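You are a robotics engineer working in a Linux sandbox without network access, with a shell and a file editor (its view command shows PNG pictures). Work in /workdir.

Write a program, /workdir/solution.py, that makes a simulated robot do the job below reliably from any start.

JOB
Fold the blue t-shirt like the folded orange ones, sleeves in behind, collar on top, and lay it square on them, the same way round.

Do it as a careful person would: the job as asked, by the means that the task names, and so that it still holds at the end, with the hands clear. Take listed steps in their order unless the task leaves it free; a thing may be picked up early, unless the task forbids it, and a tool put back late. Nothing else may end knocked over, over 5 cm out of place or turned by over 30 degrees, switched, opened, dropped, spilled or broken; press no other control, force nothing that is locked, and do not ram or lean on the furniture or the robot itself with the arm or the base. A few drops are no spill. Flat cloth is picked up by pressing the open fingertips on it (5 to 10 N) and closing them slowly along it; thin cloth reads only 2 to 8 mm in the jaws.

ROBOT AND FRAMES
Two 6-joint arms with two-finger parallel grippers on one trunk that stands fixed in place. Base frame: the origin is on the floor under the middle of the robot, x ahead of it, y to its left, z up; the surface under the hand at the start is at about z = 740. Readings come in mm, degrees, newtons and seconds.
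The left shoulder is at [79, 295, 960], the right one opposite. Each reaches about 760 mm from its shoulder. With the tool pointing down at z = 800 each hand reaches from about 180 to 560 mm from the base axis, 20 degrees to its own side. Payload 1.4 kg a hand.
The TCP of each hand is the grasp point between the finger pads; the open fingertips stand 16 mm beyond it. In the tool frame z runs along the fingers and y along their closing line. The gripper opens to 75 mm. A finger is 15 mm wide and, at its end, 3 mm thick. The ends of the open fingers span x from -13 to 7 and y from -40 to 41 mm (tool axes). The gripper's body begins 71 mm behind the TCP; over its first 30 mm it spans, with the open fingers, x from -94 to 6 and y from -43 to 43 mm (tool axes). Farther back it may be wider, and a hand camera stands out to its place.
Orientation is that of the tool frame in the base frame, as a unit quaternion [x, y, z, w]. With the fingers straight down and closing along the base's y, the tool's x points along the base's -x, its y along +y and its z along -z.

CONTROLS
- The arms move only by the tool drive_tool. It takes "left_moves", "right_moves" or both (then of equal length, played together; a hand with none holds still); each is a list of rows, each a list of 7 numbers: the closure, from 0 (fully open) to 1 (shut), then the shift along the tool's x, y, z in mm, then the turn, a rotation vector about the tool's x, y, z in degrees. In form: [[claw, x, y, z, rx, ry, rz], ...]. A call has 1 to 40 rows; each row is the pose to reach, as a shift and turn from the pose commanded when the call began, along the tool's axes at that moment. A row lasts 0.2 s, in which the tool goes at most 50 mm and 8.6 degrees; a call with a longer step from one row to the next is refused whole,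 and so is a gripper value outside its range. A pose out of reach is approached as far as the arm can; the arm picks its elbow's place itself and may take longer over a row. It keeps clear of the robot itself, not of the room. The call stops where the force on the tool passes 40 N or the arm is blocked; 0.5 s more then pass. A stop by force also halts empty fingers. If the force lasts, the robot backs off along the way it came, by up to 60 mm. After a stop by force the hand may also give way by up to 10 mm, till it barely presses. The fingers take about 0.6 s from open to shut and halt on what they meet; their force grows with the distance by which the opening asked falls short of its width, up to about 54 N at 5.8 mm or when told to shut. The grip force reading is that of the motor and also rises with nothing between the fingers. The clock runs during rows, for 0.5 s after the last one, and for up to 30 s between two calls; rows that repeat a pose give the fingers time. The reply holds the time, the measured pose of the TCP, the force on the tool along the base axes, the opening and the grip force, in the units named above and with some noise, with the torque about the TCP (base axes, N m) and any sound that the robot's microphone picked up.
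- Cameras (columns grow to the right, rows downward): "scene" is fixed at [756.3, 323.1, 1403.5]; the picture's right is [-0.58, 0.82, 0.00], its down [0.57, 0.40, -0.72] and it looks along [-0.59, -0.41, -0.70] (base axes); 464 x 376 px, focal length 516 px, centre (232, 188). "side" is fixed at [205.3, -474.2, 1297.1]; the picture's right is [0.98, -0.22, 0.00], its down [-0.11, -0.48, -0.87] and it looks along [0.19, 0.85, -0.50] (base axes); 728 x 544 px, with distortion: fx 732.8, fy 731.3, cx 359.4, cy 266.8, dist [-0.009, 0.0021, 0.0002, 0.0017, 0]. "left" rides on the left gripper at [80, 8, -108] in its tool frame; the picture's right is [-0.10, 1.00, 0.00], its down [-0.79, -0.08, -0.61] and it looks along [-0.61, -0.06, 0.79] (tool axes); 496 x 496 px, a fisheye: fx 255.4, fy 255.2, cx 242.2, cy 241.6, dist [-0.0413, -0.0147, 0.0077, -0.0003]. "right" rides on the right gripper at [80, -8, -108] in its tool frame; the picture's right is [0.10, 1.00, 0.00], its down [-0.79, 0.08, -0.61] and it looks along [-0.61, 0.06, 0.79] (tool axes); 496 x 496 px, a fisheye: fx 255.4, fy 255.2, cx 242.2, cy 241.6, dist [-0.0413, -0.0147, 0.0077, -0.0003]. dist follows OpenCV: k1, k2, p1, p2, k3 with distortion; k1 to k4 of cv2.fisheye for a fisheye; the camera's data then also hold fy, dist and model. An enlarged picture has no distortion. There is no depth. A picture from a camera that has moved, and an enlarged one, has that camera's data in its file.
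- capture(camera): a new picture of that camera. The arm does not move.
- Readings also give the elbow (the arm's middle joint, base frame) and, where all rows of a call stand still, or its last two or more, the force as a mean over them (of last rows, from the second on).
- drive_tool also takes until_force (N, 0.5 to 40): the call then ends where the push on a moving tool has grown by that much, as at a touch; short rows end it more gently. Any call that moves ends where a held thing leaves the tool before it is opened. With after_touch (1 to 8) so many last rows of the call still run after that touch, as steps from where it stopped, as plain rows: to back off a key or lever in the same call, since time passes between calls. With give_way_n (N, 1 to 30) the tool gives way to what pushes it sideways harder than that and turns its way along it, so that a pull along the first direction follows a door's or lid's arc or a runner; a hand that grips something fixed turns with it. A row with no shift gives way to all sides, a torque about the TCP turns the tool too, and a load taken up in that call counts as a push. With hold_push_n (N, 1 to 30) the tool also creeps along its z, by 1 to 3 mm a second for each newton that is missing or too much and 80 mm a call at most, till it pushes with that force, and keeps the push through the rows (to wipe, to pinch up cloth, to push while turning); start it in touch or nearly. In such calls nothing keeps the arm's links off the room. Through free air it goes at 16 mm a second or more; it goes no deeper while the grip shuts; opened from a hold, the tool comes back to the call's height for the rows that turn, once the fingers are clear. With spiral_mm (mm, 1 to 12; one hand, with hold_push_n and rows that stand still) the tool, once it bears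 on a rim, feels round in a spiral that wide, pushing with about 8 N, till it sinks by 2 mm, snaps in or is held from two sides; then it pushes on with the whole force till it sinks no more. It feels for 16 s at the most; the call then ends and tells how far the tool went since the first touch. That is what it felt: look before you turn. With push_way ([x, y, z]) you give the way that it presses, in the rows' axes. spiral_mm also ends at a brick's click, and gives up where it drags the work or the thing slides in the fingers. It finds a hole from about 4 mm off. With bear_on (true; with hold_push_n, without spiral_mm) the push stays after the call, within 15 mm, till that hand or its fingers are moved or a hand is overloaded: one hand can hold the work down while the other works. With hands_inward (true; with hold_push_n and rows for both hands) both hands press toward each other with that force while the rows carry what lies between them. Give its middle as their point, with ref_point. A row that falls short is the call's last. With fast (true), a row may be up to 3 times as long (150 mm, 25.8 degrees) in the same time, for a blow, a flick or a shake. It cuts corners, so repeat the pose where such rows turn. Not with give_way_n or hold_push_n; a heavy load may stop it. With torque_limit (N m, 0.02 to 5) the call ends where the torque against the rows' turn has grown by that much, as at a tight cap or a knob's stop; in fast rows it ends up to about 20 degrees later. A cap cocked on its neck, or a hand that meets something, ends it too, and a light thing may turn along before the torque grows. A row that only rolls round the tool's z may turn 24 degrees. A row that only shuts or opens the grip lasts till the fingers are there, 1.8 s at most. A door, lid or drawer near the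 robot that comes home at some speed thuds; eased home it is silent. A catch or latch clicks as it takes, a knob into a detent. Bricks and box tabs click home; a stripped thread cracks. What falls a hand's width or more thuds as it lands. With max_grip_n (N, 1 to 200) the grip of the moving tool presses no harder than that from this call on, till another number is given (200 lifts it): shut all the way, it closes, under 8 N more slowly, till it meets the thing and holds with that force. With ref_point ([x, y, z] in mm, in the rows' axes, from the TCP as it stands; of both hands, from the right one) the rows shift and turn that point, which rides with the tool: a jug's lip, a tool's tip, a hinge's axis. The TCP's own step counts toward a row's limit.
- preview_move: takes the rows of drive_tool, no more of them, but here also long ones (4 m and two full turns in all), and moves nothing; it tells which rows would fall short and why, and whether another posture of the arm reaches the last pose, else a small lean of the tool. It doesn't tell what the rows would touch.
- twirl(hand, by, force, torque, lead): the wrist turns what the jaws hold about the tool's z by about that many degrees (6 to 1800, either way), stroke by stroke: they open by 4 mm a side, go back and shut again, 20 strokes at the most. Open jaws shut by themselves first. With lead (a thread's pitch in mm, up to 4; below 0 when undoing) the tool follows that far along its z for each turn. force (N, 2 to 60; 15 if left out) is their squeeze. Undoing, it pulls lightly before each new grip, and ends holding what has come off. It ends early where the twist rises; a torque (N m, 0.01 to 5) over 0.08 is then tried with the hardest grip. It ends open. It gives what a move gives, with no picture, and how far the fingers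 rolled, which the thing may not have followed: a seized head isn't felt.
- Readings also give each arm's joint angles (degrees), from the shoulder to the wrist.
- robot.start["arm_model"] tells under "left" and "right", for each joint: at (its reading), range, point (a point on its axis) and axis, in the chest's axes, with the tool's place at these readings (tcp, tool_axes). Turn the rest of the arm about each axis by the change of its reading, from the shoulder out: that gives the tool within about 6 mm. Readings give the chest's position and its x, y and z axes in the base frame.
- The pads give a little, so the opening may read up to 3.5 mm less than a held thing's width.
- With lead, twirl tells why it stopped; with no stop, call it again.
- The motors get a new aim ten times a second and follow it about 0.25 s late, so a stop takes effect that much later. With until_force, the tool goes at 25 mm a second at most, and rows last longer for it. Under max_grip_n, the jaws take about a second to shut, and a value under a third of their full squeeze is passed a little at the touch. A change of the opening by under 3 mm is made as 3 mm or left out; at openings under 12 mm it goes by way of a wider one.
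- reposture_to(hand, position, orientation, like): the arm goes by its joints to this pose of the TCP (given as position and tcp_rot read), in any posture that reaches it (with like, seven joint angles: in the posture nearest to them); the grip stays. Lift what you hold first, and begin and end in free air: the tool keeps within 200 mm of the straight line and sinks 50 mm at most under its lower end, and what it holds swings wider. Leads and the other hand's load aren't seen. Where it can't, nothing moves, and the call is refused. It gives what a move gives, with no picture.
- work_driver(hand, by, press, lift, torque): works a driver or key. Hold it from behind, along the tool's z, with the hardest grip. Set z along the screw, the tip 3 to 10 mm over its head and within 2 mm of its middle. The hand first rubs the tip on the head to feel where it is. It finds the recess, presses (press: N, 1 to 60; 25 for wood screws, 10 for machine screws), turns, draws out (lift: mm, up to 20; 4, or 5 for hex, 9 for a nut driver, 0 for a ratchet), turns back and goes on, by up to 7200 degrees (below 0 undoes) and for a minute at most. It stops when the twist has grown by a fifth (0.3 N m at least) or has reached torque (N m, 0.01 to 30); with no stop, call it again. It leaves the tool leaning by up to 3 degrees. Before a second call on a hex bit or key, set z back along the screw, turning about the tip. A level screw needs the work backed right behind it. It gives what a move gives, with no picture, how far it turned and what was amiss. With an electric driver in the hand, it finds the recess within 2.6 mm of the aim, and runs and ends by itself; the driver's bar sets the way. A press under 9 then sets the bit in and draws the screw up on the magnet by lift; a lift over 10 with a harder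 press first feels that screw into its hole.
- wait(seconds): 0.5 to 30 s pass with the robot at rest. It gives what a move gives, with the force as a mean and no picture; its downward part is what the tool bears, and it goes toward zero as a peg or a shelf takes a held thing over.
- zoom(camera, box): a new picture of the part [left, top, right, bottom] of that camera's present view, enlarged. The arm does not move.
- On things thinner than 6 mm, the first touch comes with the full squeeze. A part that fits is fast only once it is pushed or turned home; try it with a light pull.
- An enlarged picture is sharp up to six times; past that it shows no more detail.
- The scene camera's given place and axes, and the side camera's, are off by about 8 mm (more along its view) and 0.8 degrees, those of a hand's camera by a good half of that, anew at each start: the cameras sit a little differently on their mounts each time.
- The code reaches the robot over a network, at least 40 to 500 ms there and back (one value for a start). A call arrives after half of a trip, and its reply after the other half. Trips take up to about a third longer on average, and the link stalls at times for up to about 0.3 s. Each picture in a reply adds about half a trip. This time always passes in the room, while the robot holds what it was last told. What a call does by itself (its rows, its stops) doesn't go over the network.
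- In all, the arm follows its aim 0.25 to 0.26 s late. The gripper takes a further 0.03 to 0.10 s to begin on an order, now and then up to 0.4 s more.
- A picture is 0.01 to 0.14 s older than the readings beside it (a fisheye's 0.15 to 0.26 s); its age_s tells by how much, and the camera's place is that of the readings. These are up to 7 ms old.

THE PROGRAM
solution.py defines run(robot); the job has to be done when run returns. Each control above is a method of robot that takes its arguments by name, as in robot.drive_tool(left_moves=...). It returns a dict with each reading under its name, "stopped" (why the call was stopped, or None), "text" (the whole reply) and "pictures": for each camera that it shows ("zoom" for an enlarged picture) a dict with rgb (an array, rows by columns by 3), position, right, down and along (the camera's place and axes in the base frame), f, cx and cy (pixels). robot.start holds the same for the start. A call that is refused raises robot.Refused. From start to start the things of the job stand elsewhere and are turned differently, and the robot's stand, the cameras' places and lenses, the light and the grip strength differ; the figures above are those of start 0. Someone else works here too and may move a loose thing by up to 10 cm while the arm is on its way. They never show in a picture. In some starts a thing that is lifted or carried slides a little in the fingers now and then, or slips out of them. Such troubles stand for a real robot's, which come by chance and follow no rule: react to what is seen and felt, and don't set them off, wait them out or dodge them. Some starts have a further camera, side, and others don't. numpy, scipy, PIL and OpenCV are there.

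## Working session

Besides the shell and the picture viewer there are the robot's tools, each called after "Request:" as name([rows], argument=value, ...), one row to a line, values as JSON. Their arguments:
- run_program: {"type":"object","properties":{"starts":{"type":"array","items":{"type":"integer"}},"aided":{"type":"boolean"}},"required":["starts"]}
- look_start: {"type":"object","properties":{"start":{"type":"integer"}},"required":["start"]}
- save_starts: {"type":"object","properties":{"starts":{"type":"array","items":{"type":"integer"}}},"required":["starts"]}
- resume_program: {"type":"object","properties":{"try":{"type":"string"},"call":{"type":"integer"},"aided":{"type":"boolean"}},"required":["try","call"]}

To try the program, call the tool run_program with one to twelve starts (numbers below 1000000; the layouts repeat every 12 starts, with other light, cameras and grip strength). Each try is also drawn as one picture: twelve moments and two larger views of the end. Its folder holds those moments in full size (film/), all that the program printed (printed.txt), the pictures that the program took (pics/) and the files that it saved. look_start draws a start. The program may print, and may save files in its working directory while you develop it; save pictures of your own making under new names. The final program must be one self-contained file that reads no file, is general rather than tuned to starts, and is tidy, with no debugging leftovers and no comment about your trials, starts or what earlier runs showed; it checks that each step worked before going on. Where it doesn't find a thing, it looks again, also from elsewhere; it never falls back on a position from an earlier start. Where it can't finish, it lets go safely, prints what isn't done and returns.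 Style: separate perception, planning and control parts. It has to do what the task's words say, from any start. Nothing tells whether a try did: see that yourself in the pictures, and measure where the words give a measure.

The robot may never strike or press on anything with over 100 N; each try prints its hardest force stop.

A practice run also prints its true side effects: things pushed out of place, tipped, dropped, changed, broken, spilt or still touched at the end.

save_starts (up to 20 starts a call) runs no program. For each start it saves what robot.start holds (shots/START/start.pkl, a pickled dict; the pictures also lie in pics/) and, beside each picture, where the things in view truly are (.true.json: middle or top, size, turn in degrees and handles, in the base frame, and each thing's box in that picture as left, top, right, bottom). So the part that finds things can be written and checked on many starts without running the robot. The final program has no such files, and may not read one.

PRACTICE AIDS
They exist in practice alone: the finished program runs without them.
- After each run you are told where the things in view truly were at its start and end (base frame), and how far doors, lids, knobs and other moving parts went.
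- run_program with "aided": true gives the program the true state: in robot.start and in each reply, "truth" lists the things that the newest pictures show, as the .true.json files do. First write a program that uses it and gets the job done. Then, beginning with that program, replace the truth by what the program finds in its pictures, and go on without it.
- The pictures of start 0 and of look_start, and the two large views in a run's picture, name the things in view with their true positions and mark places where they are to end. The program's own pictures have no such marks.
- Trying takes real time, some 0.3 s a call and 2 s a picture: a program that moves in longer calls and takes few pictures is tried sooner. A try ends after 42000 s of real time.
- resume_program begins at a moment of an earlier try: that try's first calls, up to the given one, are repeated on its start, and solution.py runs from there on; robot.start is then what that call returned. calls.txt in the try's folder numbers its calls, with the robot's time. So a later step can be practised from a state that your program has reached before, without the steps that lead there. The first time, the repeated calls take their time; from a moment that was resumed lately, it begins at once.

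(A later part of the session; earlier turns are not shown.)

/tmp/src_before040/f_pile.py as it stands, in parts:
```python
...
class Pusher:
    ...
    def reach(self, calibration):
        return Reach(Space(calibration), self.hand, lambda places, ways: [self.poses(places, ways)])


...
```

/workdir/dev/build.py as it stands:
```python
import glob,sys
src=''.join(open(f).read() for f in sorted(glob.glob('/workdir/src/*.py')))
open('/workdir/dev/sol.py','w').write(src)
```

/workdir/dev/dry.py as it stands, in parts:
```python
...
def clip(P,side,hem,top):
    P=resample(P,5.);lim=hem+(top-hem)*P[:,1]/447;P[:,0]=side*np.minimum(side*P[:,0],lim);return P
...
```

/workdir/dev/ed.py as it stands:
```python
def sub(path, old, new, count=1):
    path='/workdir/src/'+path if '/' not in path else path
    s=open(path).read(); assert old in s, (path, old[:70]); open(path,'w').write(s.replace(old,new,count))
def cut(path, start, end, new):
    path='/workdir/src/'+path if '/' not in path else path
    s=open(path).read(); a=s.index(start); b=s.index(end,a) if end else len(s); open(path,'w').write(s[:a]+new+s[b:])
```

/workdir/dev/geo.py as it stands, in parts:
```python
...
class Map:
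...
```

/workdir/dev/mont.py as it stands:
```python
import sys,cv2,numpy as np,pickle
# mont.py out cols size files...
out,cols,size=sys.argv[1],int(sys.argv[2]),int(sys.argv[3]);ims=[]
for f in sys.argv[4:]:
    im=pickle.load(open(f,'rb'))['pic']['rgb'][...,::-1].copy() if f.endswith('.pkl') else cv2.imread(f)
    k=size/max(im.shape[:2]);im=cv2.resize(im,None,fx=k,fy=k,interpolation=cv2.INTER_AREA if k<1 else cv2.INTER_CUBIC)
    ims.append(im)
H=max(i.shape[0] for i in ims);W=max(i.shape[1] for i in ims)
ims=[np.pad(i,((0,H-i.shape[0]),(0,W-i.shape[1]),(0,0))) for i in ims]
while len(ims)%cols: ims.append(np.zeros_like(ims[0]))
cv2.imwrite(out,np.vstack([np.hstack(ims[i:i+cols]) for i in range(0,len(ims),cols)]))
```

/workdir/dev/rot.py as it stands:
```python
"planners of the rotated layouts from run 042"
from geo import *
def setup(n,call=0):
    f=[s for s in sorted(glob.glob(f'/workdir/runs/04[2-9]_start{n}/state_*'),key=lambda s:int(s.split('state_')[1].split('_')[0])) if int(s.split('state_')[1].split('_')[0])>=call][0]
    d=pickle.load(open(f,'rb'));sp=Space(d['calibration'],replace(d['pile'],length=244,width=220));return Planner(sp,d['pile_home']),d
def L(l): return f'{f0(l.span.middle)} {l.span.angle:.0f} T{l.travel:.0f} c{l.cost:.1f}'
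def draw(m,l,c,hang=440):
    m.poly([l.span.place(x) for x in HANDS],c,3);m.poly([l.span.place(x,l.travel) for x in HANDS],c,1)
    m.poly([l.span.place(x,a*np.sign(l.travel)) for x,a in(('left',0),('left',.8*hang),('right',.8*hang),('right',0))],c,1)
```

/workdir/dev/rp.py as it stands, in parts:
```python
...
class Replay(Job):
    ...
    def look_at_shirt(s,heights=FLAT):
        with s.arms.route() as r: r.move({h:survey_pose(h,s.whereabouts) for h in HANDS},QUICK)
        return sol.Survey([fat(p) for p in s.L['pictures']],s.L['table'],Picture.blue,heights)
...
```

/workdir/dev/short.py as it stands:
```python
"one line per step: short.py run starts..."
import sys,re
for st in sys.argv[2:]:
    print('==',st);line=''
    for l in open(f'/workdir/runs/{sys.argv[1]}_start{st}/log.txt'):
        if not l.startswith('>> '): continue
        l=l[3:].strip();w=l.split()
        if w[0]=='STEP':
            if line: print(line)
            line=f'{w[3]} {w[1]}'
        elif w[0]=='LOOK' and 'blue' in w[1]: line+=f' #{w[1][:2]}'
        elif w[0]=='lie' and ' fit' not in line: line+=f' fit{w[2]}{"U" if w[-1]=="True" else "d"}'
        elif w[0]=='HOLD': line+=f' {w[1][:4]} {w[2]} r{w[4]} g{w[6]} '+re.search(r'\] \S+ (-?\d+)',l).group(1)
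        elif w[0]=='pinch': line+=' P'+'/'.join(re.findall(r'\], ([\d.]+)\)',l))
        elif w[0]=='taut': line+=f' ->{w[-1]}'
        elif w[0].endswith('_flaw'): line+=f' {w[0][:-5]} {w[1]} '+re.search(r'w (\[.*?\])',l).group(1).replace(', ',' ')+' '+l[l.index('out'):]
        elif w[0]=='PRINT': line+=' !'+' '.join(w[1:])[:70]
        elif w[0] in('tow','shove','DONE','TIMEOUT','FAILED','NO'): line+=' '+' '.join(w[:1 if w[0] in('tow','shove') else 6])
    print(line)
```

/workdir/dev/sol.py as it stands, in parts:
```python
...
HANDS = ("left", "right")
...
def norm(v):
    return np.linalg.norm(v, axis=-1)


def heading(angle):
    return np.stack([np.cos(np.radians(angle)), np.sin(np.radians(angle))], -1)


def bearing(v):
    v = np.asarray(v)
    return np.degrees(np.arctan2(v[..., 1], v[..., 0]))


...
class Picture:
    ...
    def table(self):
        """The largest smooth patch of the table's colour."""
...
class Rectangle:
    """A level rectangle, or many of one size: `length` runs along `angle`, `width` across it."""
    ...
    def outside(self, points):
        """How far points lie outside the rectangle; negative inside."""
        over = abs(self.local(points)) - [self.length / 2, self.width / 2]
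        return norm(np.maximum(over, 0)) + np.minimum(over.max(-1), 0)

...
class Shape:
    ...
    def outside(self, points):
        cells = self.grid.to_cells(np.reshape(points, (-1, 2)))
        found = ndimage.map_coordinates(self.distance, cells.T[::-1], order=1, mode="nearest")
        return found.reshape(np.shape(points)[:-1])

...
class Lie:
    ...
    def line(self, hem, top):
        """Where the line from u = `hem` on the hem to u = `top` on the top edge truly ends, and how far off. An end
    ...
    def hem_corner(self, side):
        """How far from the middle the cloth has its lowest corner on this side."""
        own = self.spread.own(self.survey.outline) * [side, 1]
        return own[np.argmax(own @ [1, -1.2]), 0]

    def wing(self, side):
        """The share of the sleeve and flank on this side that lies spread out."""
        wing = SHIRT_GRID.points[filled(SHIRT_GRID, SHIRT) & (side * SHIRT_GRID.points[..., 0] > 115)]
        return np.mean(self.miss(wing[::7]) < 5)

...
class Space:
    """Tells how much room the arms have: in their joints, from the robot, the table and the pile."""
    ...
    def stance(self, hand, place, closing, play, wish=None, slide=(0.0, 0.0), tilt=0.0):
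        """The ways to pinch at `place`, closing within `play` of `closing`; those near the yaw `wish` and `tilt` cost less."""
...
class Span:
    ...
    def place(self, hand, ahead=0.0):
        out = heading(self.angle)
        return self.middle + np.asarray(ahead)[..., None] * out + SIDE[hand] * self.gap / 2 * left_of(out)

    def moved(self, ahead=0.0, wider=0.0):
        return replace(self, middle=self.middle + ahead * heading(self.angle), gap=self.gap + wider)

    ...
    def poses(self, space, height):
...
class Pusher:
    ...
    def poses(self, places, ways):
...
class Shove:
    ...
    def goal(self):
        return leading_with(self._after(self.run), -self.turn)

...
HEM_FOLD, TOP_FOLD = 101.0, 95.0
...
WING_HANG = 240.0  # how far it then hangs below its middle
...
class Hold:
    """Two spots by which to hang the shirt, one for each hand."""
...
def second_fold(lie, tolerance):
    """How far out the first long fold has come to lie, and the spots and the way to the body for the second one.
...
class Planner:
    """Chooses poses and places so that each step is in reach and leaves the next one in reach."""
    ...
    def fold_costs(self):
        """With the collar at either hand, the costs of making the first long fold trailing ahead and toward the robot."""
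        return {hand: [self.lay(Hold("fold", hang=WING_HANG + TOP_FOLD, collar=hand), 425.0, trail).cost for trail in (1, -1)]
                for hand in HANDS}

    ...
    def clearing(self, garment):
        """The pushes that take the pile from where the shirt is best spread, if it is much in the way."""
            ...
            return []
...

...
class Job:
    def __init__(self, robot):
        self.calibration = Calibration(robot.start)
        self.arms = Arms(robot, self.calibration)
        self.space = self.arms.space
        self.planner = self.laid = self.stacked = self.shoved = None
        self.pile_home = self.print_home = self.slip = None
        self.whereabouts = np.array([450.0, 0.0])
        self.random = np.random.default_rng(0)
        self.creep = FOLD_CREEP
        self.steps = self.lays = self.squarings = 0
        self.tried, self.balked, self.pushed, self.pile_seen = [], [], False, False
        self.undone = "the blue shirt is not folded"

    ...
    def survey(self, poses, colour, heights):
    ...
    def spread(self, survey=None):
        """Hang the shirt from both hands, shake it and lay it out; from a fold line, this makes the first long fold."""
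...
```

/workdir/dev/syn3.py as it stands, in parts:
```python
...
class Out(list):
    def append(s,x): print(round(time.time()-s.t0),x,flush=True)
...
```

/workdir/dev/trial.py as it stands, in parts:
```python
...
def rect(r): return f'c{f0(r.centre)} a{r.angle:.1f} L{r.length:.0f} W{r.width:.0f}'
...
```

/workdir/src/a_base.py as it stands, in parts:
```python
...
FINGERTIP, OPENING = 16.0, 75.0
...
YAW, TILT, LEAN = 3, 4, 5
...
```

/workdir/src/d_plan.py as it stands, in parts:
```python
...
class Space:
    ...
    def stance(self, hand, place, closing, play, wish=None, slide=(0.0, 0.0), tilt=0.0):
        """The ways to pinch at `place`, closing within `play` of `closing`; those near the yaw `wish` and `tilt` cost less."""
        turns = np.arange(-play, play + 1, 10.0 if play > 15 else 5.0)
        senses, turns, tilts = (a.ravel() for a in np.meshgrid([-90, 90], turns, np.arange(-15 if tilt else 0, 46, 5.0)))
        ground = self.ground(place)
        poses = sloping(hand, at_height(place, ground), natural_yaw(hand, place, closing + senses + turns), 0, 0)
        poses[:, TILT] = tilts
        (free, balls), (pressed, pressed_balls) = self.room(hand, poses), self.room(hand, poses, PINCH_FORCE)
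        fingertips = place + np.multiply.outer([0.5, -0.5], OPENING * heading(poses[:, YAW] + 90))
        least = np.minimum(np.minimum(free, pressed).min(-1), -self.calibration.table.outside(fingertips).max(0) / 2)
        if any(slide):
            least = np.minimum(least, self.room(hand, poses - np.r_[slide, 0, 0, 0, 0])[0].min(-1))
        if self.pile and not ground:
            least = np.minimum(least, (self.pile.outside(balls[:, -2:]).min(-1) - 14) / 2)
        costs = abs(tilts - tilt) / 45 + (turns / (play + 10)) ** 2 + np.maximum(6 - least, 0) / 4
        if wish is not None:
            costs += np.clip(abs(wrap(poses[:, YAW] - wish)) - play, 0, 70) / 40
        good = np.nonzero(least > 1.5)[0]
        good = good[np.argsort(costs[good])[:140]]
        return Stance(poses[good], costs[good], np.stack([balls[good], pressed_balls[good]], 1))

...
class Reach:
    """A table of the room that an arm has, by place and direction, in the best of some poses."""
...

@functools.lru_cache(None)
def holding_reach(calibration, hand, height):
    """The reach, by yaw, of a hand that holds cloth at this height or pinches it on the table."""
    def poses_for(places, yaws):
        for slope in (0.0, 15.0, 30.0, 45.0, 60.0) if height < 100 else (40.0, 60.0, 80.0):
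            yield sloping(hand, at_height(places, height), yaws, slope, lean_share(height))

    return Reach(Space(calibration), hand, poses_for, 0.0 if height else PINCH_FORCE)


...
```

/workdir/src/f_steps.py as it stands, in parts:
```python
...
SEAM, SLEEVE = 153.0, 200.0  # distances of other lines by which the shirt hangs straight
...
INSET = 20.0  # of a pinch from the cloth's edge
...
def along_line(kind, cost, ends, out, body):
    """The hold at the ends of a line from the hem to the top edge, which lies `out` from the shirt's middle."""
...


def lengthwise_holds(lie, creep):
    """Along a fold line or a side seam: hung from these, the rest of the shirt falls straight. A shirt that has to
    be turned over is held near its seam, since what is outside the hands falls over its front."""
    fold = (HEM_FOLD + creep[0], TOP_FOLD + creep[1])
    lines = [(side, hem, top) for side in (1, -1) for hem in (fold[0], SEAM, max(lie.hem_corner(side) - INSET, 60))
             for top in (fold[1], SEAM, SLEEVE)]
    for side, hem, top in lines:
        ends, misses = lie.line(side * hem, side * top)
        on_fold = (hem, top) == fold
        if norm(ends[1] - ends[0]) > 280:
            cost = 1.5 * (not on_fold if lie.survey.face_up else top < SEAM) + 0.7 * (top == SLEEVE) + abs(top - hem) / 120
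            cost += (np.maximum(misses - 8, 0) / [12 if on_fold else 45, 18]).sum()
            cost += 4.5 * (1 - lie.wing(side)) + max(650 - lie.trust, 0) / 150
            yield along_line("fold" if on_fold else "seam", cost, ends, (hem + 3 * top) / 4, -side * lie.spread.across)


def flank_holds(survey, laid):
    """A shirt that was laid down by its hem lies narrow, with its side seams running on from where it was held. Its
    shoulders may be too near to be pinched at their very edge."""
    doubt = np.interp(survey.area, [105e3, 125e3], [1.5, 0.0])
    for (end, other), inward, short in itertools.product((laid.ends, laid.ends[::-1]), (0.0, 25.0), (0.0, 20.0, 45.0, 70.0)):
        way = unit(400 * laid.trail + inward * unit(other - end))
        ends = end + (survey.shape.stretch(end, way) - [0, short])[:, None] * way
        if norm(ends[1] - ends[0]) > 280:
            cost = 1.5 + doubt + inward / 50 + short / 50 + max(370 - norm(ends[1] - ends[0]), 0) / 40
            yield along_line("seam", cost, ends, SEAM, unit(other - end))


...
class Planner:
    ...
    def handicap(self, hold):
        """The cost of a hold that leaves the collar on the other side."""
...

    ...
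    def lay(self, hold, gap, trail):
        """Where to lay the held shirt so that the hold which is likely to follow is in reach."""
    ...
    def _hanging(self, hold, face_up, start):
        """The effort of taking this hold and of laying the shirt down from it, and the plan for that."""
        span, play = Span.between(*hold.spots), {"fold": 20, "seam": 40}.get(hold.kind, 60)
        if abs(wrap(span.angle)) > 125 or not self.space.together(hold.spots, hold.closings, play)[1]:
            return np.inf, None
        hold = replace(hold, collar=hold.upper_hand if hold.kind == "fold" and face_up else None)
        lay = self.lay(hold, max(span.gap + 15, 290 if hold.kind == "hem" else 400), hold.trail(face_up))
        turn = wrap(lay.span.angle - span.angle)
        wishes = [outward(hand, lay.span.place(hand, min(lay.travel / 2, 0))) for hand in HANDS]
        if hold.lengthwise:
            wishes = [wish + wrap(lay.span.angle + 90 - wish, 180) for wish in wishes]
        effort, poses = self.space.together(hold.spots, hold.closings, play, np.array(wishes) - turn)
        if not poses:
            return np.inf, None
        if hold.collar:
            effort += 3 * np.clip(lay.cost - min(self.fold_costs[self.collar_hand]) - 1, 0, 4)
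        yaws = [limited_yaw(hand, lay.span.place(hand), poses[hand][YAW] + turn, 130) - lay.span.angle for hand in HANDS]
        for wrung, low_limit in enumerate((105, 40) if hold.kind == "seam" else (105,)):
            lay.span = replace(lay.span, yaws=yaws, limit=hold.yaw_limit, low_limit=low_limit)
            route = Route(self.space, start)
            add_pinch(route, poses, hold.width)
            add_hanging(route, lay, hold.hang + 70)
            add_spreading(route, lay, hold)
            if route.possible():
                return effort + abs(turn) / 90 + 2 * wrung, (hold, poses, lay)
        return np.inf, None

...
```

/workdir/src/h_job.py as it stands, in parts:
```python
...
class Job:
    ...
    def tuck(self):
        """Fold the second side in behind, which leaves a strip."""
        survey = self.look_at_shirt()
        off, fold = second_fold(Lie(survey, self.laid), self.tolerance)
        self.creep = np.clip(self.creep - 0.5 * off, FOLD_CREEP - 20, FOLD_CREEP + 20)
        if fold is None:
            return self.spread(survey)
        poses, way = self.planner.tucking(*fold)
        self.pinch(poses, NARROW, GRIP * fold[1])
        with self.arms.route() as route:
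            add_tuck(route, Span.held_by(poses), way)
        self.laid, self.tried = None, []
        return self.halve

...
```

```bash
cd /workdir/dev; cat ed.py; cat > /tmp/e.py <<'EOF'
from ed import *
cut('f_steps.py','    lines = [(side, hem, top) for side','def flank_holds','''    lines = [("seam", side, hem, top) for side in (1, -1) for hem in (fold[0], SEAM, max(lie.hem_corner(side) - INSET, 60))
             for top in (fold[1], SEAM, SLEEVE)]
    for kind, side, hem, top in lines + [("fold", side, *fold) for side in (1, -1) if lie.survey.face_up]:
        ends, misses = lie.line(side * hem, side * top)
        if norm(ends[1] - ends[0]) > 280:
            cost = 0.0 if kind == "fold" else 1.8 if top < SEAM else 1.5 * lie.survey.face_up + 0.7 * (top == SLEEVE)
            cost += abs(top - hem) / 120 + (np.maximum(misses - 8, 0) / [12 if kind == "fold" else 45, 18]).sum()
            cost += 4.5 * (1 - lie.wing(side)) + max(650 - lie.trust, 0) / 150
            yield along_line(kind, cost, ends, (hem + 3 * top) / 4, -side * lie.spread.across)


''')
sub('f_steps.py','if hold.kind == "fold" and face_up else None','if hold.kind == "fold" else None')
sub('f_steps.py','''- 1, 0, 4)
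''','''- 1, 0, 4)
        elif hold.lengthwise and face_up and not self.handicap(hold):
            effort += min((hold.hang + 25 - abs(lay.travel)) / 40, 2.2) ** 2
''')
EOF
PYTHONPATH=. python3 /tmp/e.py; python3 build.py; grep -n "def lengthwise_holds" -A18 ../src/f_steps.py; (python3 rp.py 043_start160 21 2>&1 | cut -c1-250 > /tmp/a.txt &); python3 rp.py 043_start172 28 2>&1 | cut -c1-250; sleep 5; cat /tmp/a.txt
```

```text
def sub(path, old, new, count=1):
    path='/workdir/src/'+path if '/' not in path else path
    s=open(path).read(); assert old in s, (path, old[:70]); open(path,'w').write(s.replace(old,new,count))
def cut(path, start, end, new):
    path='/workdir/src/'+path if '/' not in path else path
    s=open(path).read(); a=s.index(start); b=s.index(end,a) if end else len(s); open(path,'w').write(s[:a]+new+s[b:])
78:def lengthwise_holds(lie, creep):
79-    """Along a fold line or a side seam: hung from these, the rest of the shirt falls straight. A shirt that has to
80-    be turned over is held near its seam, since what is outside the hands falls over its front."""
81-    fold = (HEM_FOLD + creep[0], TOP_FOLD + creep[1])
82-    lines = [("seam", side, hem, top) for side in (1, -1) for hem in (fold[0], SEAM, max(lie.hem_corner(side) - INSET, 60))
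83-             for top in (fold[1], SEAM, SLEEVE)]
84-    for kind, side, hem, top in lines + [("fold", side, *fold) for side in (1, -1) if lie.survey.face_up]:
85-        ends, misses = lie.line(side * hem, side * top)
86-        if norm(ends[1] - ends[0]) > 280:
87-            cost = 0.0 if kind == "fold" else 1.8 if top < SEAM else 1.5 * lie.survey.face_up + 0.7 * (top == SLEEVE)
88-            cost += abs(top - hem) / 120 + (np.maximum(misses - 8, 0) / [12 if kind == "fold" else 45, 18]).sum()
89-            cost += 4.5 * (1 - lie.wing(side)) + max(650 - lie.trust, 0) / 150
90-            yield along_line(kind, cost, ends, (hem + 3 * top) / 4, -side * lie.spread.across)
91-
92-
93-def flank_holds(survey, laid):
94-    """A shirt that was laid down by its hem lies narrow, with its side seams running on from where it was held. Its
95-    shoulders may be too near to be pinched at their very edge."""
96-    doubt = np.interp(survey.area, [105e3, 125e3], [1.5, 0.0])
   lie score 681 origin [399, -194] angle 84 wings 0.98 0.58 face True
   HOLD seam 2.0 rank 4 up -1.0 ['l'] gap 423 slack True lay [540, -320] 15.0 -339 1.1 None | first [('fold', 0.2), ('seam', 1.6), ('seam', 1.7), ('seam', 2.0), ('seam', 2.0)]
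   pinch [518, 3, 740, -85, 20, 0] [482, -418, 740, -95, 0, 0]
   hang [[339, -157, 1149, -65, 55, 6], [447, -562, 1149, -75, 34, 29]]
spread 24 s
   lie score 734 origin [380, -200] angle 74 wings 0.99 0.65 face True
   HOLD seam 1.9 rank 4 up -1.0 ['l'] gap 431 slack True lay [540, -320] 15.0 -339 1.3 None | first [('fold', 0.1), ('seam', 1.5), ('seam', 1.6), ('seam', 1.9), ('seam', 1.9)]
   pinch [529, -26, 740, -94, 35, 0] [423, -444, 740, -104, 0, 0]
   hang [[337, -153, 1149, -65, 55, 6], [448, -566, 1149, -75, 34, 29]]
spread 23 s
```

```bash
cd /workdir/dev; cat > /tmp/e.py <<'EOF'
from ed import *
sub('h_job.py','self.creep - 0.5 * off,','self.creep - np.clip(off / 2, -10, 10),')
EOF
PYTHONPATH=. python3 /tmp/e.py; python3 build.py; cat > /tmp/t1.py <<'EOF'
import sys;sys.path.insert(0,'/workdir/dev')
from rot import *
I=[]
for n,call in ((149,248),(161,234),(173,300)):
    P,d=setup(n,call);print(n,rect(P.space.pile),P.collar_hand,{k:np.round(v,1).tolist() for k,v in P.fold_costs.items()})
    m=Map(P,.42)
    for c,col in zip(HANDS,((255,0,0),(0,0,255))):
        l=P.lay(Hold("fold",hang=WING_HANG+TOP_FOLD,collar=c),425,1);print(c,L(l));draw(m,l,col,335)
    I.append(m.im)
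cv2.imwrite('/tmp/m.png',np.hstack(I))
EOF
python3 /tmp/t1.py; python3 pl.py 043 149 14 | cut -c1-200;  python3 pl.py 043 173 12 | cut -c1-200
```

```text
149 c[693, -137] a31.0 L244 W220 right {'left': [10.0, 10.0], 'right': [3.9, 7.5]}
left [340, 300] -5 T360 c10.0
right [340, 200] 10 T335 c3.9
161 c[704, -113] a31.7 L244 W220 right {'left': [10.0, 10.0], 'right': [5.7, 7.9]}
left [360, 320] -15 T360 c10.0
right [340, 200] 10 T335 c5.7
173 c[718, -155] a29.2 L244 W220 right {'left': [10.0, 10.0], 'right': [2.4, 7.6]}
left [340, 300] -10 T360 c10.0
right [340, 200] 5 T360 c2.4

spr28 Dr t45 a50 r622 592,70,31>639,-33,31>>686,-135,31 T u658,-37,30 | l655,-37,28 slip -5,3 244,214
spr36 Pl t-12 l-33 r569 645,-42,30>687,-138,30 T u709,-135,32 | l708,-137,29 slip -3,1 241,215
sta248 Dr t45 a50 r607 695,-140,31>604,-61,31>>514,17,31 T u670,-115,24 | l685,-124,25 slip -18,11 231,213
sta260 Dr t45 a0 r603 663,-120,25>600,-46,20>>542,33,16 T u661,-106,22 | l676,-114,24 slip -19,8 231,216
sta272 Dl t45 a50 r650 656,-110,23>600,-40,18>>549,35,14 STOP !stack: stopped in row 27 (left hand): the force on T u631,-61,22 | l657,-100,21 slip -16,43 230,253
sta286 Dl t45 a50 r615 631,-83,21>590,-30,18>>552,26,15 T u586,-1,24 | l615,-42,23 slip -17,48 231,257
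sta298 Dr t45 a0 r577 589,-25,24>619,-57,24 T u615,-24,25 | l644,-63,24 slip -17,46 230,256
sta310 Dl t45 a50 r582 617,-46,25>559,22,21 T u551,47,27 slip -10,43 230,239
sta322 Dl t45 a0 r537 548,33,26>572,4,26 T u585,16,25 | l619,-27,25 slip -10,43 230,237
sta334 Dr t45 a0 r582 581,-1,25>605,-31,25 T u608,-10,27 | l644,-51,26 slip -18,46 228,256
sta346 Dl t45 a50 r571 612,-31,26>562,24,23 T u545,56,28 slip -9,41 231,240
sta358 Dl t45 a0 r526 540,41,28>563,13,28 T u578,24,28 slip -10,41 229,236
sta370 Dr t45 a0 r580 573,9,27>596,-19,27 T u600,3,28 | l639,-38,28 slip -19,47 226,256
sta382 Dr t45 a0 r593 604,-20,28>638,-49,28 T u634,-20,30 | l674,-61,30 slip -19,46 226,254


spr28 Dr t45 a0 r638 599,75,33>639,-6,33>>720,-167,33 T u624,54,31 | l613,68,29 slip -7,-13 247,229
spr36 Dr t45 a-50 r646 607,59,31>644,-17,31>>716,-171,31 T u624,54,31 | l613,67,29 slip -7,-14 247,230
spr48 Dr t45 a0 r637 609,58,31>645,-20,31>>717,-174,31 T u647,8,29 | l636,22,28 slip -7,-14 246,231
spr60 Pl t-12 l-33 r529 630,14,30>664,-61,30>>698,-136,30 T u688,-64,32 | l678,-51,30 slip -5,-14 245,233
spr74 Dr t45 a-50 r634 669,-59,33>723,-166,33 T u737,-160,29 | l726,-145,27 slip -6,-18 244,234
```

View /tmp/m.png

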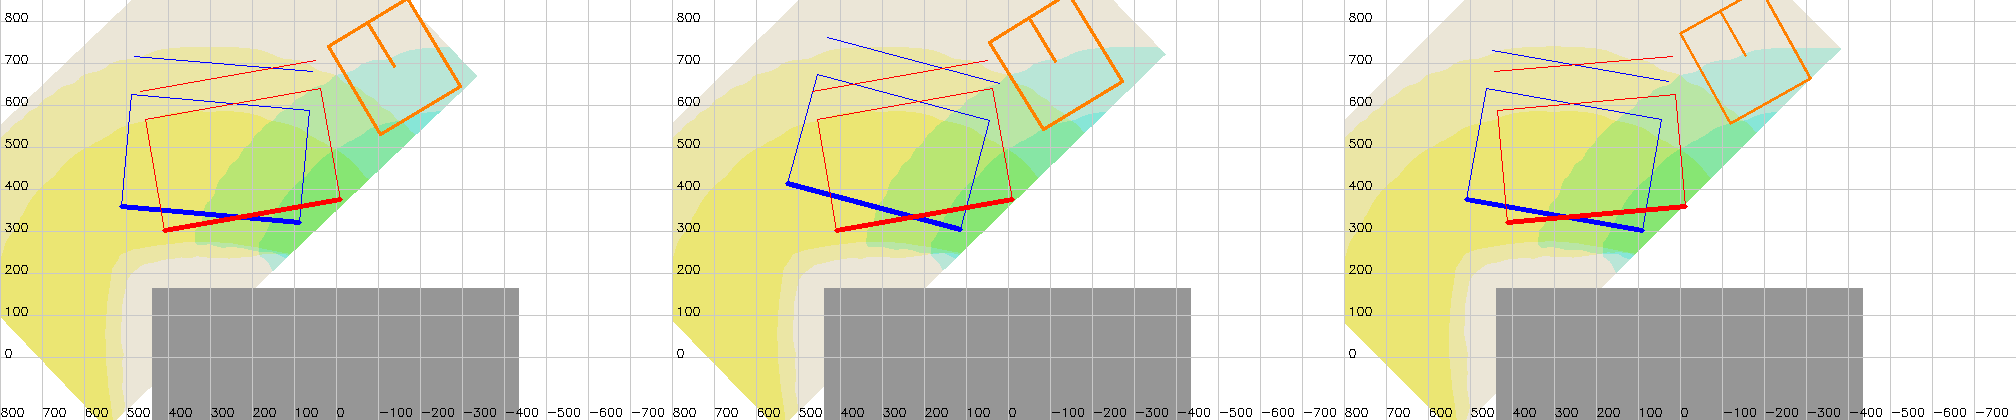

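```bash
cd /workdir/dev; grep -h "HOLD fold" ../runs/043_start{149,161,173}/log.txt | cut -c1-110; grep -h -A14 "PRINT flaws" ../runs/043_start{149,161,173,152,164,176,160,172}/log.txt | grep -A1 -B3 "^>> pinch" | grep -v "^#" | grep pinch | cut -c1-150 | head -0; cat > /tmp/t1.py <<'EOF'
import sys;sys.path.insert(0,'/workdir/dev')
from rot import *
for n,call in ((149,248),(172,300)):
    P,d=setup(n,call);c=P.collar_hand
    l=P.lay(Hold("fold",hang=WING_HANG+TOP_FOLD,collar=c),425,1);print(c,L(l))
    body=-heading(l.span.angle)
    for pile in (P.space.pile,None):
      sp=Space(P.space.calibration,pile)
      for play in (20,30):
        print('pile',bool(pile),'play',play)
        for h in HANDS:
            row=[]
            for ahead in (130,145,160,175,190,205):
                pl=l.span.moved(ahead,-15).place(h)+GRIP*body
                st=sp.stance(h,pl,bearing(body),play,None,GRIP*body)
                row.append(f'{ahead}:'+(f'{st.costs[0]:.1f}{f0(st.poses[0][[0,1,3,4]])}' if len(st.costs) else '-'))
            print('  ',h,*row)
EOF
python3 /tmp/t1.py | sed 's/, /,/g'; grep -B12 "second long fold is out" ../runs/043_start172/log.txt | grep "^>>" | cut -c1-200 | head
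```

```text
>> HOLD fold 1.9 rank 0 up 1.0 ['r'] gap 396 slack True lay [340, 220] 5.0 339 3.9 right | first [('fold', 1.9
>> HOLD fold 0.3 rank 0 up 1.0 ['r'] gap 416 slack True lay [340, 220] 5.0 346 4.6 right | first [('fold', 0.3
>> HOLD fold 0.2 rank 0 up 1.0 ['r'] gap 406 slack True lay [340, 220] 5.0 339 5.4 right | first [('fold', 0.2
>> HOLD fold 2.1 rank 0 up 1.0 ['r'] gap 387 slack True lay [340, 200] -5.0 366 6.0 right | first [('fold', 2.
>> HOLD fold 0.4 rank 0 up 1.0 ['r'] gap 411 slack True lay [340, 200] -5.0 366 7.1 right | first [('fold', 0.
>> HOLD fold 1.1 rank 0 up 1.0 ['r'] gap 402 slack True lay [340, 200] 5.0 364 3.0 right | first [('fold', 1.1
>> HOLD fold 0.2 rank 0 up 1.0 ['r'] gap 413 slack True lay [340, 220] 5.0 342 3.7 right | first [('fold', 0.2
>> HOLD fold 0.3 rank 0 up 1.0 ['r'] gap 404 slack True lay [340, 220] 5.0 341 3.7 right | first [('fold', 0.3
right [340,200] 10 T335 c3.9
pile True play 20
   left 130:0.0[405,420,100,0] 145:0.0[420,422,100,0] 160:0.0[435,425,100,0] 175:0.0[450,427,100,0] 190:0.0[464,430,100,0] 205:0.0[479,433,100,0]
   right 130:0.6[477,16,100,25] 145:1.0[491,19,80,25] 160:1.6[506,21,80,30] 175:- 190:- 205:-
pile True play 30
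   left 130:0.0[405,420,-80,0] 145:0.0[420,422,-80,0] 160:0.0[435,425,-80,0] 175:0.0[450,427,-80,0] 190:0.0[464,430,-80,0] 205:0.0[479,433,-80,0]
   right 130:0.5[477,16,90,20] 145:0.8[491,19,80,25] 160:1.1[506,21,70,25] 175:1.8[521,24,70,30] 190:- 205:-
pile False play 20
   left 130:0.0[405,420,100,0] 145:0.0[420,422,100,0] 160:0.0[435,425,100,0] 175:0.0[450,427,100,0] 190:0.0[464,430,100,0] 205:0.0[479,433,100,0]
   right 130:0.6[477,16,100,25] 145:0.8[491,19,90,30] 160:0.9[506,21,90,35] 175:1.0[521,24,90,40] 190:1.3[536,26,80,40] 205:1.7[550,29,80,45]
pile False play 30
   left 130:0.0[405,420,-80,0] 145:0.0[420,422,-80,0] 160:0.0[435,425,-80,0] 175:0.0[450,427,-80,0] 190:0.0[464,430,-80,0] 205:0.0[479,433,-80,0]
   right 130:0.5[477,16,90,20] 145:0.7[491,19,90,30] 160:0.8[506,21,90,35] 175:1.0[521,24,90,40] 190:1.1[536,26,80,40] 205:1.5[550,29,70,40]
left [340,-200] -5 T360 c4.3
pile True play 20
   left 130:0.6[460,-5,-85,15] 145:0.4[475,-6,-95,20] 160:0.6[490,-7,-95,25] 175:0.8[505,-9,-85,30] 190:0.9[520,-10,-85,35] 205:1.0[535,-11,-85,40]
   right 130:0.0[424,-413,-95,0] 145:0.0[439,-414,-95,0] 160:0.0[454,-416,-95,0] 175:0.0[469,-417,-95,0] 190:0.0[484,-418,-95,0] 205:0.0[499,-420,-95,0]
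pile True play 30
   left 130:0.6[460,-5,-75,15] 145:0.4[475,-6,-95,20] 160:0.6[490,-7,-85,25] 175:0.7[505,-9,-85,30] 190:0.8[520,-10,-85,35] 205:1.0[535,-11,-85,40]
   right 130:0.0[424,-413,85,0] 145:0.0[439,-414,85,0] 160:0.0[454,-416,85,0] 175:0.0[469,-417,85,0] 190:0.0[484,-418,85,0] 205:0.0[499,-420,85,0]
pile False play 20
   left 130:0.6[460,-5,-85,15] 145:0.4[475,-6,-95,20] 160:0.6[490,-7,-95,25] 175:0.8[505,-9,-85,30] 190:0.9[520,-10,-85,35] 205:1.0[535,-11,-85,40]
   right 130:0.0[424,-413,-95,0] 145:0.0[439,-414,-95,0] 160:0.0[454,-416,-95,0] 175:0.0[469,-417,-95,0] 190:0.0[484,-418,-95,0] 205:0.0[499,-420,-95,0]
pile False play 30
   left 130:0.6[460,-5,-75,15] 145:0.4[475,-6,-95,20] 160:0.6[490,-7,-85,25] 175:0.7[505,-9,-85,30] 190:0.8[520,-10,-85,35] 205:1.0[535,-11,-85,40]
   right 130:0.0[424,-413,85,0] 145:0.0[439,-414,85,0] 160:0.0[454,-416,85,0] 175:0.0[469,-417,85,0] 190:0.0[484,-418,85,0] 205:0.0[499,-420,85,0]
>> taut 412 -> 437
>> STEP tuck call 692 t 1016.9
>> LOOK 42_tuck_blue area 119431 print 6618 cut False centre [441, -193] {'top_z': 769.0, 'lies_open': 0.66}
>> lie score 509 origin [384, -179] angle 87 wings 0.94 0.62 face True
>> PRINT flaws [0.5 0.7 0.7 0.2 0.1] -20.0 -3.0
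>> PRINT tuck: the second long fold is out of reach
>> SET DOWN Traceback (most recent call last):
>> STEP tuck call 700 t 1022.1
>> LOOK 43_tuck_blue area 119443 print 6543 cut False centre [441, -194] {'top_z': 769.0, 'lies_open': 0.66}
>> lie score 514 origin [383, -179] angle 87 wings 0.95 0.62 face True
```

```bash
cd /workdir/dev; grep -n "holding_reach\|self.reach" ../src/*.py | cut -c1-140; cat > /tmp/t1.py <<'EOF'
import sys;sys.path.insert(0,'/workdir/dev')
from rp import *
J=Replay('043_start172',42);S=J.look_at_shirt();off,(spots,body)=second_fold(Lie(S,J.laid),1.2);print(spots,body)
for h,p in zip(HANDS,spots[::-1]):
    st=J.space.stance(h,p+GRIP*body,bearing(body),20,None,GRIP*body);print(h,len(st.costs),J.calibration.table.outside(p+GRIP*body))
EOF
python3 /tmp/t1.py; python3 mont.py /tmp/m.png 3 420 ../runs/043_start172/top_4[012]*
```

```text
../src/d_plan.py:173:def holding_reach(calibration, hand, height):
../src/f_steps.py:284:        self.reach = functools.partial(holding_reach, space.calibration)
../src/f_steps.py:314:            return sum(self.reach(hand, height).cost(place, *yaws(hand, place))
../src/f_steps.py:328:        return sum(self.reach(hand, 0).cost(place, *(closing + turn for closing in closings for turn in (90, -90)))
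../src/f_steps.py:487:        return np.maximum(*(self.reach(hand, 0).cost(hitch + out * heading(way), way + 90, way - 90) for out in (0, GR
../src/f_steps.py:491:        return sum(np.max([self.reach(hand, height).cost(spans.place(hand, ahead), spans.angle - 90 * SIDE[hand],
../src/f_steps.py:590:                         + self.reach(hand, 12).cost(end + 55 * heading(way), *(way + np.array([[60], [90], [120], [-6
   lie score 517 origin [384, -178] angle 87 wings 0.94 0.62 face True
flaws [0.5 0.7 0.8 0.2 0.1] -23.0 -2.0
[[ 495.5 -386.1]
 [ 491.7   26.9]] [-1.  0.]
left 0 -13.882267608830148
right 87 -310.1378217571971
```

View /tmp/m.png

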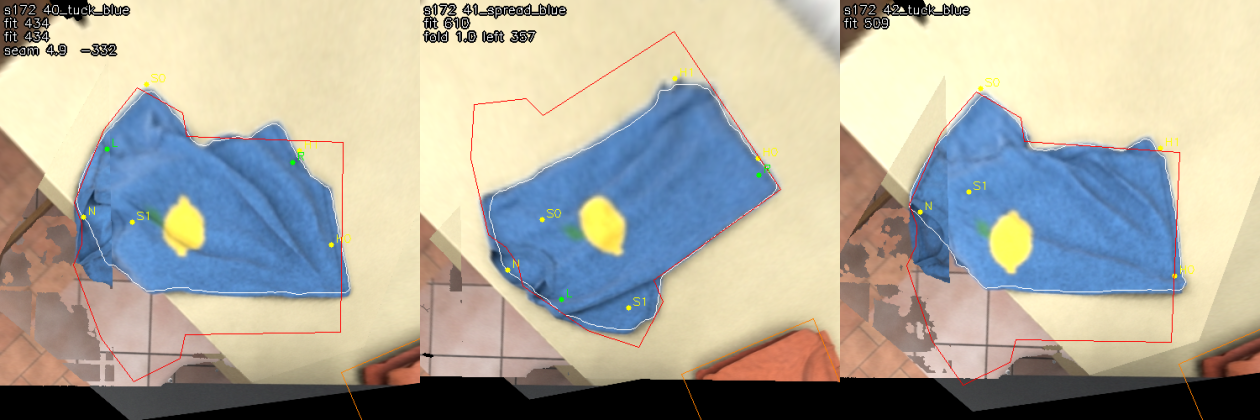

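```bash
cd /workdir/dev; cat > /tmp/e.py <<'EOF'
from ed import *
sub('d_plan.py','''        fingertips = place + np.multiply.outer([0.5, -0.5], OPENING * heading(poses[:, YAW] + 90))
''','''        finger = (norm(slide) or OPENING / 2) * heading(poses[:, YAW] + 90)  # a hand slides so that one finger stays put
        fingertips = place - slide + np.multiply.outer([1, -1], finger)
''')
sub('d_plan.py','''@functools.lru_cache(None)
def holding_reach(calibration, hand, height):''','''@functools.lru_cache(None)
def bare_space(calibration):
    return Space(calibration)


@functools.lru_cache(None)
def holding_reach(space, hand, height):''')
sub('d_plan.py','Reach(Space(calibration), hand, poses_for','Reach(space, hand, poses_for')
sub('f_steps.py','''        self.reach = functools.partial(holding_reach, space.calibration)
''','''        self.reach = functools.partial(holding_reach, bare_space(space.calibration))
        self.reach_past_pile = functools.partial(holding_reach, Space(space.calibration, space.pile))
''')
sub('f_steps.py','return sum(self.reach(hand, 0).cost(place, *(closing','return sum(self.reach_past_pile(hand, 0).cost(place, *(closing')
EOF
PYTHONPATH=. python3 /tmp/e.py; python3 build.py; grep -n "def norm" -A3 ../src/a_base.py; export OMP_NUM_THREADS=1 OPENBLAS_NUM_THREADS=1;  (timeout 400 python3 syn3.py 149:248 > /tmp/s1.txt 2>&1 &) ; timeout 400 python3 syn3.py 173:300 > /tmp/s2.txt 2>&1; sleep 10; cut -c1-200 /tmp/s1.txt /tmp/s2.txt
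```

```text
34:def norm(v):
35-    return np.linalg.norm(v, axis=-1)
36-
37-
25 == 149:248 home c[592, 70] a30.6 L241 W220 berth c[556, 1] a22.1 L241 W215
44   fold [340, 220] 5 T335 c4.0
44    pinch [[491, 451, 94, 0], [507, 25, 74, 35]] skews [1, 19]
53   packet [320, 280] -5 T234 c1.4
54    pinch [[481, 235, 2, -5], [363, 230, 12, 45]] skews [0, -10]
64    Dr t37 l0 side90 -> [655, -92] 30 goal [528, 36] 20 stackcost 8.0
118    Dr t37 l0 side90 -> [581, -22] 30 goal [531, 38] 22 stackcost 1.1
118    pinch [[311, 352, -78, 25], [305, 213, 72, 40]] skews [15, 15]
121    Pr t-12 l22 side90 -> [582, 62] 18 goal [572, 67] 18 stackcost 1.5
122   None False
36 == 173:300 home c[599, 75] a32.6 L244 W224 berth c[553, -2] a29.2 L244 W234
55   fold [340, 200] 5 T360 c2.4
55    pinch [[479, 433, 96, 0], [507, 6, 86, 35]] skews [2, 8]
62   packet [320, 280] -5 T234 c1.6
63    pinch [[452, 209, 5, -10], [334, 199, 15, 30]] skews [0, -10]
84    Dr t41 l0 side90 -> [673, -125] 27 goal [520, 28] 29 stackcost 8.8
150    Dr t37 l0 side90 -> [622, -67] 28 goal [524, 23] 27 stackcost 2.0
178    Dr t30 l0 side90 -> [590, -2] 22 goal [547, 45] 16 stackcost 1.2
178    pinch [[313, 357, -80, 25], [302, 218, 70, 40]] skews [15, 15]
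181    Pr t-12 l22 side90 -> [592, 56] 23 goal [585, 72] 22 stackcost 1.8
182   None False
```

```bash
cd /workdir/dev; export OMP_NUM_THREADS=1 OPENBLAS_NUM_THREADS=1; cat > /tmp/t1.py <<'EOF'
import sys;sys.path.insert(0,'/workdir/dev')
from rot import *
rng=np.random.default_rng(1)
for n in (149,161,173):
    P,d=setup(n,0);sp=P.space;home=sp.pile;g=Rectangle(d['whereabouts'],0.,260,260);print(n,rect(home),f0(g.centre))
    for k in range(7):
        t=time.time();P=Planner(sp,home);s=P.clearing(g)
        if not s: print('  home',L(P.home));break
        t_,p=s[0],s[0].pusher;e=t_.end;sp.pile=e=replace(e,centre=e.centre+rng.normal(0,8,2),angle=e.angle+rng.normal(0,3))
        print(f'   {type(p).__name__[0]}{p.hand[0]} t{p.tilt} l{getattr(p,"lean",0)} a{getattr(p,"ahead",0)} side{t_.turn} -> {f0(e.centre)} {e.angle:.0f} goal {f0(t_.goal.centre)} {t_.goal.angle:.0f} {time.time()-t:.0f}s',flush=True)
EOF
(timeout 900 python3 /tmp/t1.py > /tmp/s1.txt 2>&1; timeout 900 python3 syn3.py 160 >> /tmp/s1.txt 2>&1 ) > /dev/null 2>&1 &
(timeout 1200 python3 syn3.py 176 > /tmp/s2.txt 2>&1 ) >/dev/null 2>&1 &
python3 short.py 043 173 161 | grep -v "spread #.* outl\|hem\|^[0-9]* stack.*shove" | cut -c1-170 | head -50; python3 pl.py 043 152 | cut -c1-170; python3 pl.py 043 164 | cut -c1-170
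```

```text
== 173
28 spread #02 shove
36 spread #04 shove
48 spread #06 shove
60 spread #08 shove
74 spread #10 shove
180 spread #17 fit506d seam 1.5 r0 g1.0 372 P6.5/3.2 ->367
196 spread #18 fit619U seam 2.2 r0 g1.0 381 P3.2/3.8 ->417
214 spread #19 #20 #21 fit627U fold 1.1 r0 g1.0 402 P3.2/3.6 ->437
244 tuck #22 fit898U !flaws [0.4 0.4 0.1 0. 0.4] 27.0 -17.0
250 spread fit898U seam 2.1 r1 g1.0 404 P4.2/3.2 ->411
260 spread #23 fit911U fold 0.2 r0 g1.0 413 P4.2/6.2 ->444
276 tuck #24 fit878U !flaws [0.4 0.4 0.1 0. 0.1] -17.0 8.0 P5.6/3.2
286 halve #25 strip 0.58 [201 190 186 181 193] out 14 fill 0.89 print [71, -7] crease 0 P6.0/6.8
296 stack #26 packet 1.56 [190 191 189 216 201] out 23 fill 0.85 print [-40, -6] crease 0
302 spread fit41U outl 7.9 r1 g0.0 177 P8.1/8.5 ->117
382 spread #31 fit428d seam 1.5 r0 g1.0 342 P3.4/3.5 ->306
414 spread #33 fit394d seam 3.6 r0 g1.0 344 P5.9/3.4 ->389
432 spread #34 fit521U seam 2.8 r1 g1.0 378 P4.5/3.0 ->402
450 spread #35 fit704U fold 0.3 r0 g1.0 404 P6.0/3.4 ->441
466 tuck #36 fit782U !flaws [0.6 0.5 0.4 0.1 0. ] -11.0 16.0 P2.6/3.5
476 halve #37 strip 0.45 [191 180 180 190 190] out 11 fill 0.91 print [62, 11] crease 0 P4.7/5.9
488 stack #38 packet 2.06 [194 203 214 232 184] out 23 fill 0.84 print [-54, 19] crease 825
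494 spread fit116U outl 8.2 r3 g-0.0 187 P7.5/7.5 ->224
== 161
28 spread #02 shove
36 spread #04 shove
48 spread #06 shove
156 spread #13 fit497d seam 1.5 r0 g1.0 388 P4.5/3.8 ->378
172 spread #14 fit589U seam 3.5 r1 g1.0 355 P3.5/6.7 ->379
188 spread #15 fit712U fold 0.2 r0 g1.0 406 P3.5/5.4 ->437
204 tuck #16 fit851U !flaws [0.3 0.5 0.1 0. 0.8] -22.0 2.0 P4.5/5.4
214 halve #17 strip 0.63 [209 189 183 187 176] out 15 fill 0.87 print [62, -6] crease 0 tow P2.2
224 halve #18 strip 0.74 [208 193 186 179 173] out 18 fill 0.87 print [66, -6] crease 0 P5.8/8.3
402 spread #48 shove
418 spread #50 shove
432 spread #52 shove
446 spread #54 shove
460 spread #56 shove NO ROOM point 4/10 R3 -7.7 !spread: the arms have no room for this move
474 spread #58 shove NO ROOM point 3/9 R3 -3.7 !spread: the arms have no room for this move
488 spread #60 shove NO ROOM point 3/9 R3 -1.7 !spread: the arms have no room for this move
502 fetch #61 P10.9
514 spread #63 shove
528 spread #65 shove NO ROOM point 4/10 R3 -2.6 !spread: the arms have no room for this move
542 spread #67 shove NO ROOM point 3/9 R3 -10.1 !spread: the arms have no room for this move
556 spread #69 shove NO ROOM point 3/9 R3 -5.0 !spread: the arms have no room for this move
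570 fetch #70 P5.1
582 spread #72 shove NO ROOM point 3/9 R3 -3.9 !spread: the arms have no room for this move
596 spread #74 shove NO ROOM point 3/9 R3 -7.0 !spread: the arms have no room for this move
610 spread #76 shove NO ROOM point 3/9 R3 -6.5 !spread: the arms have no room for this move

sta400 Pr t-12 l22 r418 103,-692,-31>192,-699,-2>>327,-592,55 T u183,-698,3 | l178,-693,0 slip 0,-5 244,226
sta414 Pr t-12 l10 r468 188,-691,3>269,-652,24>>366,-506,65 T u261,-662,34 | l262,-664,32 slip -4,-6 239,227
sta430 Pr t-8 l0 r463 268,-653,34>376,-442,67 T u379,-445,68 | l375,-440,65 slip -3,-8 235,223
sta446 Pr t-14 l0 r388 379,-433,67>313,-514,58 T u322,-535,64 | l318,-526,62 slip -3,-8 236,224
sta460 Pr t-14 l0 r391 325,-522,63>447,-319,31 !stack: the arms have no room for this move T u322,-535,64 | l318,-526,62 slip -3,-9 236,222
sta474 Pr t-12 l10 r398 326,-525,64>362,-419,43>>432,-332,22 T u371,-427,39 | l376,-427,37 slip -3,-5 237,222
sta488 Pr t-12 l10 r303 371,-418,39>446,-324,28 T u454,-341,22 | l454,-335,20 slip -6,-5 237,217
res522 Pr t-12 l22 r454 454,-333,23>390,-232,6 T u410,-245,-1 | l413,-241,-3
res530 Pr t-8 l0 r403 409,-231,-2>331,-456,-24>>174,-636,-46 T u333,-464,-28 | l343,-463,-29
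res538 Pr t-8 l0 r329 328,-449,-29>225,-577,-37>>106,-691,-44 T u235,-590,-39 | l243,-592,-41
res546 Pr t-8 l0 r314 237,-578,-40>108,-703,-40 T u118,-715,-42 | l123,-718,-44

sta304 Pr t-12 l22 r418 105,-691,-30>203,-695,1>>337,-560,65 T u197,-691,8 | l193,-685,5 slip -1,-7 241,224
sta318 Pr t-12 l10 r483 202,-684,8>277,-627,30>>342,-453,73 T u270,-635,41 | l270,-636,38 slip -4,-7 237,223
sta334 Pr t-8 l0 r461 277,-623,42>375,-422,62 T u389,-425,57 | l382,-416,55 slip -3,-5 235,222
sta350 Pr t-12 l10 r319 389,-413,58>454,-314,31 T u462,-336,21 | l459,-328,18 slip -4,-5 237,215
res382 Pr t-12 l-10 r402 459,-325,22>464,-418,-4>>270,-592,-80 T u456,-419,-16 | l459,-415,-18
res390 Pr t-14 l0 r452 454,-405,-14>343,-537,-30>>201,-633,-46 T u369,-552,-33 | l378,-547,-36
res398 Pr t-14 l0 r405 372,-535,-31>413,-472,-34 T u406,-483,-31 | l414,-480,-33
res406 Pr t-14 l0 r429 405,-464,-29>260,-582,-37>>98,-676,-46 T u289,-603,-40 | l295,-604,-42
res414 Pr t-14 l0 r384 293,-585,-38>118,-702,-38 T u143,-720,-39 | l148,-720,-41
res422 Pr t-14 l0 r376 148,-710,-37>124,-728,-36 T u127,-735,-37 | l133,-735,-40
```

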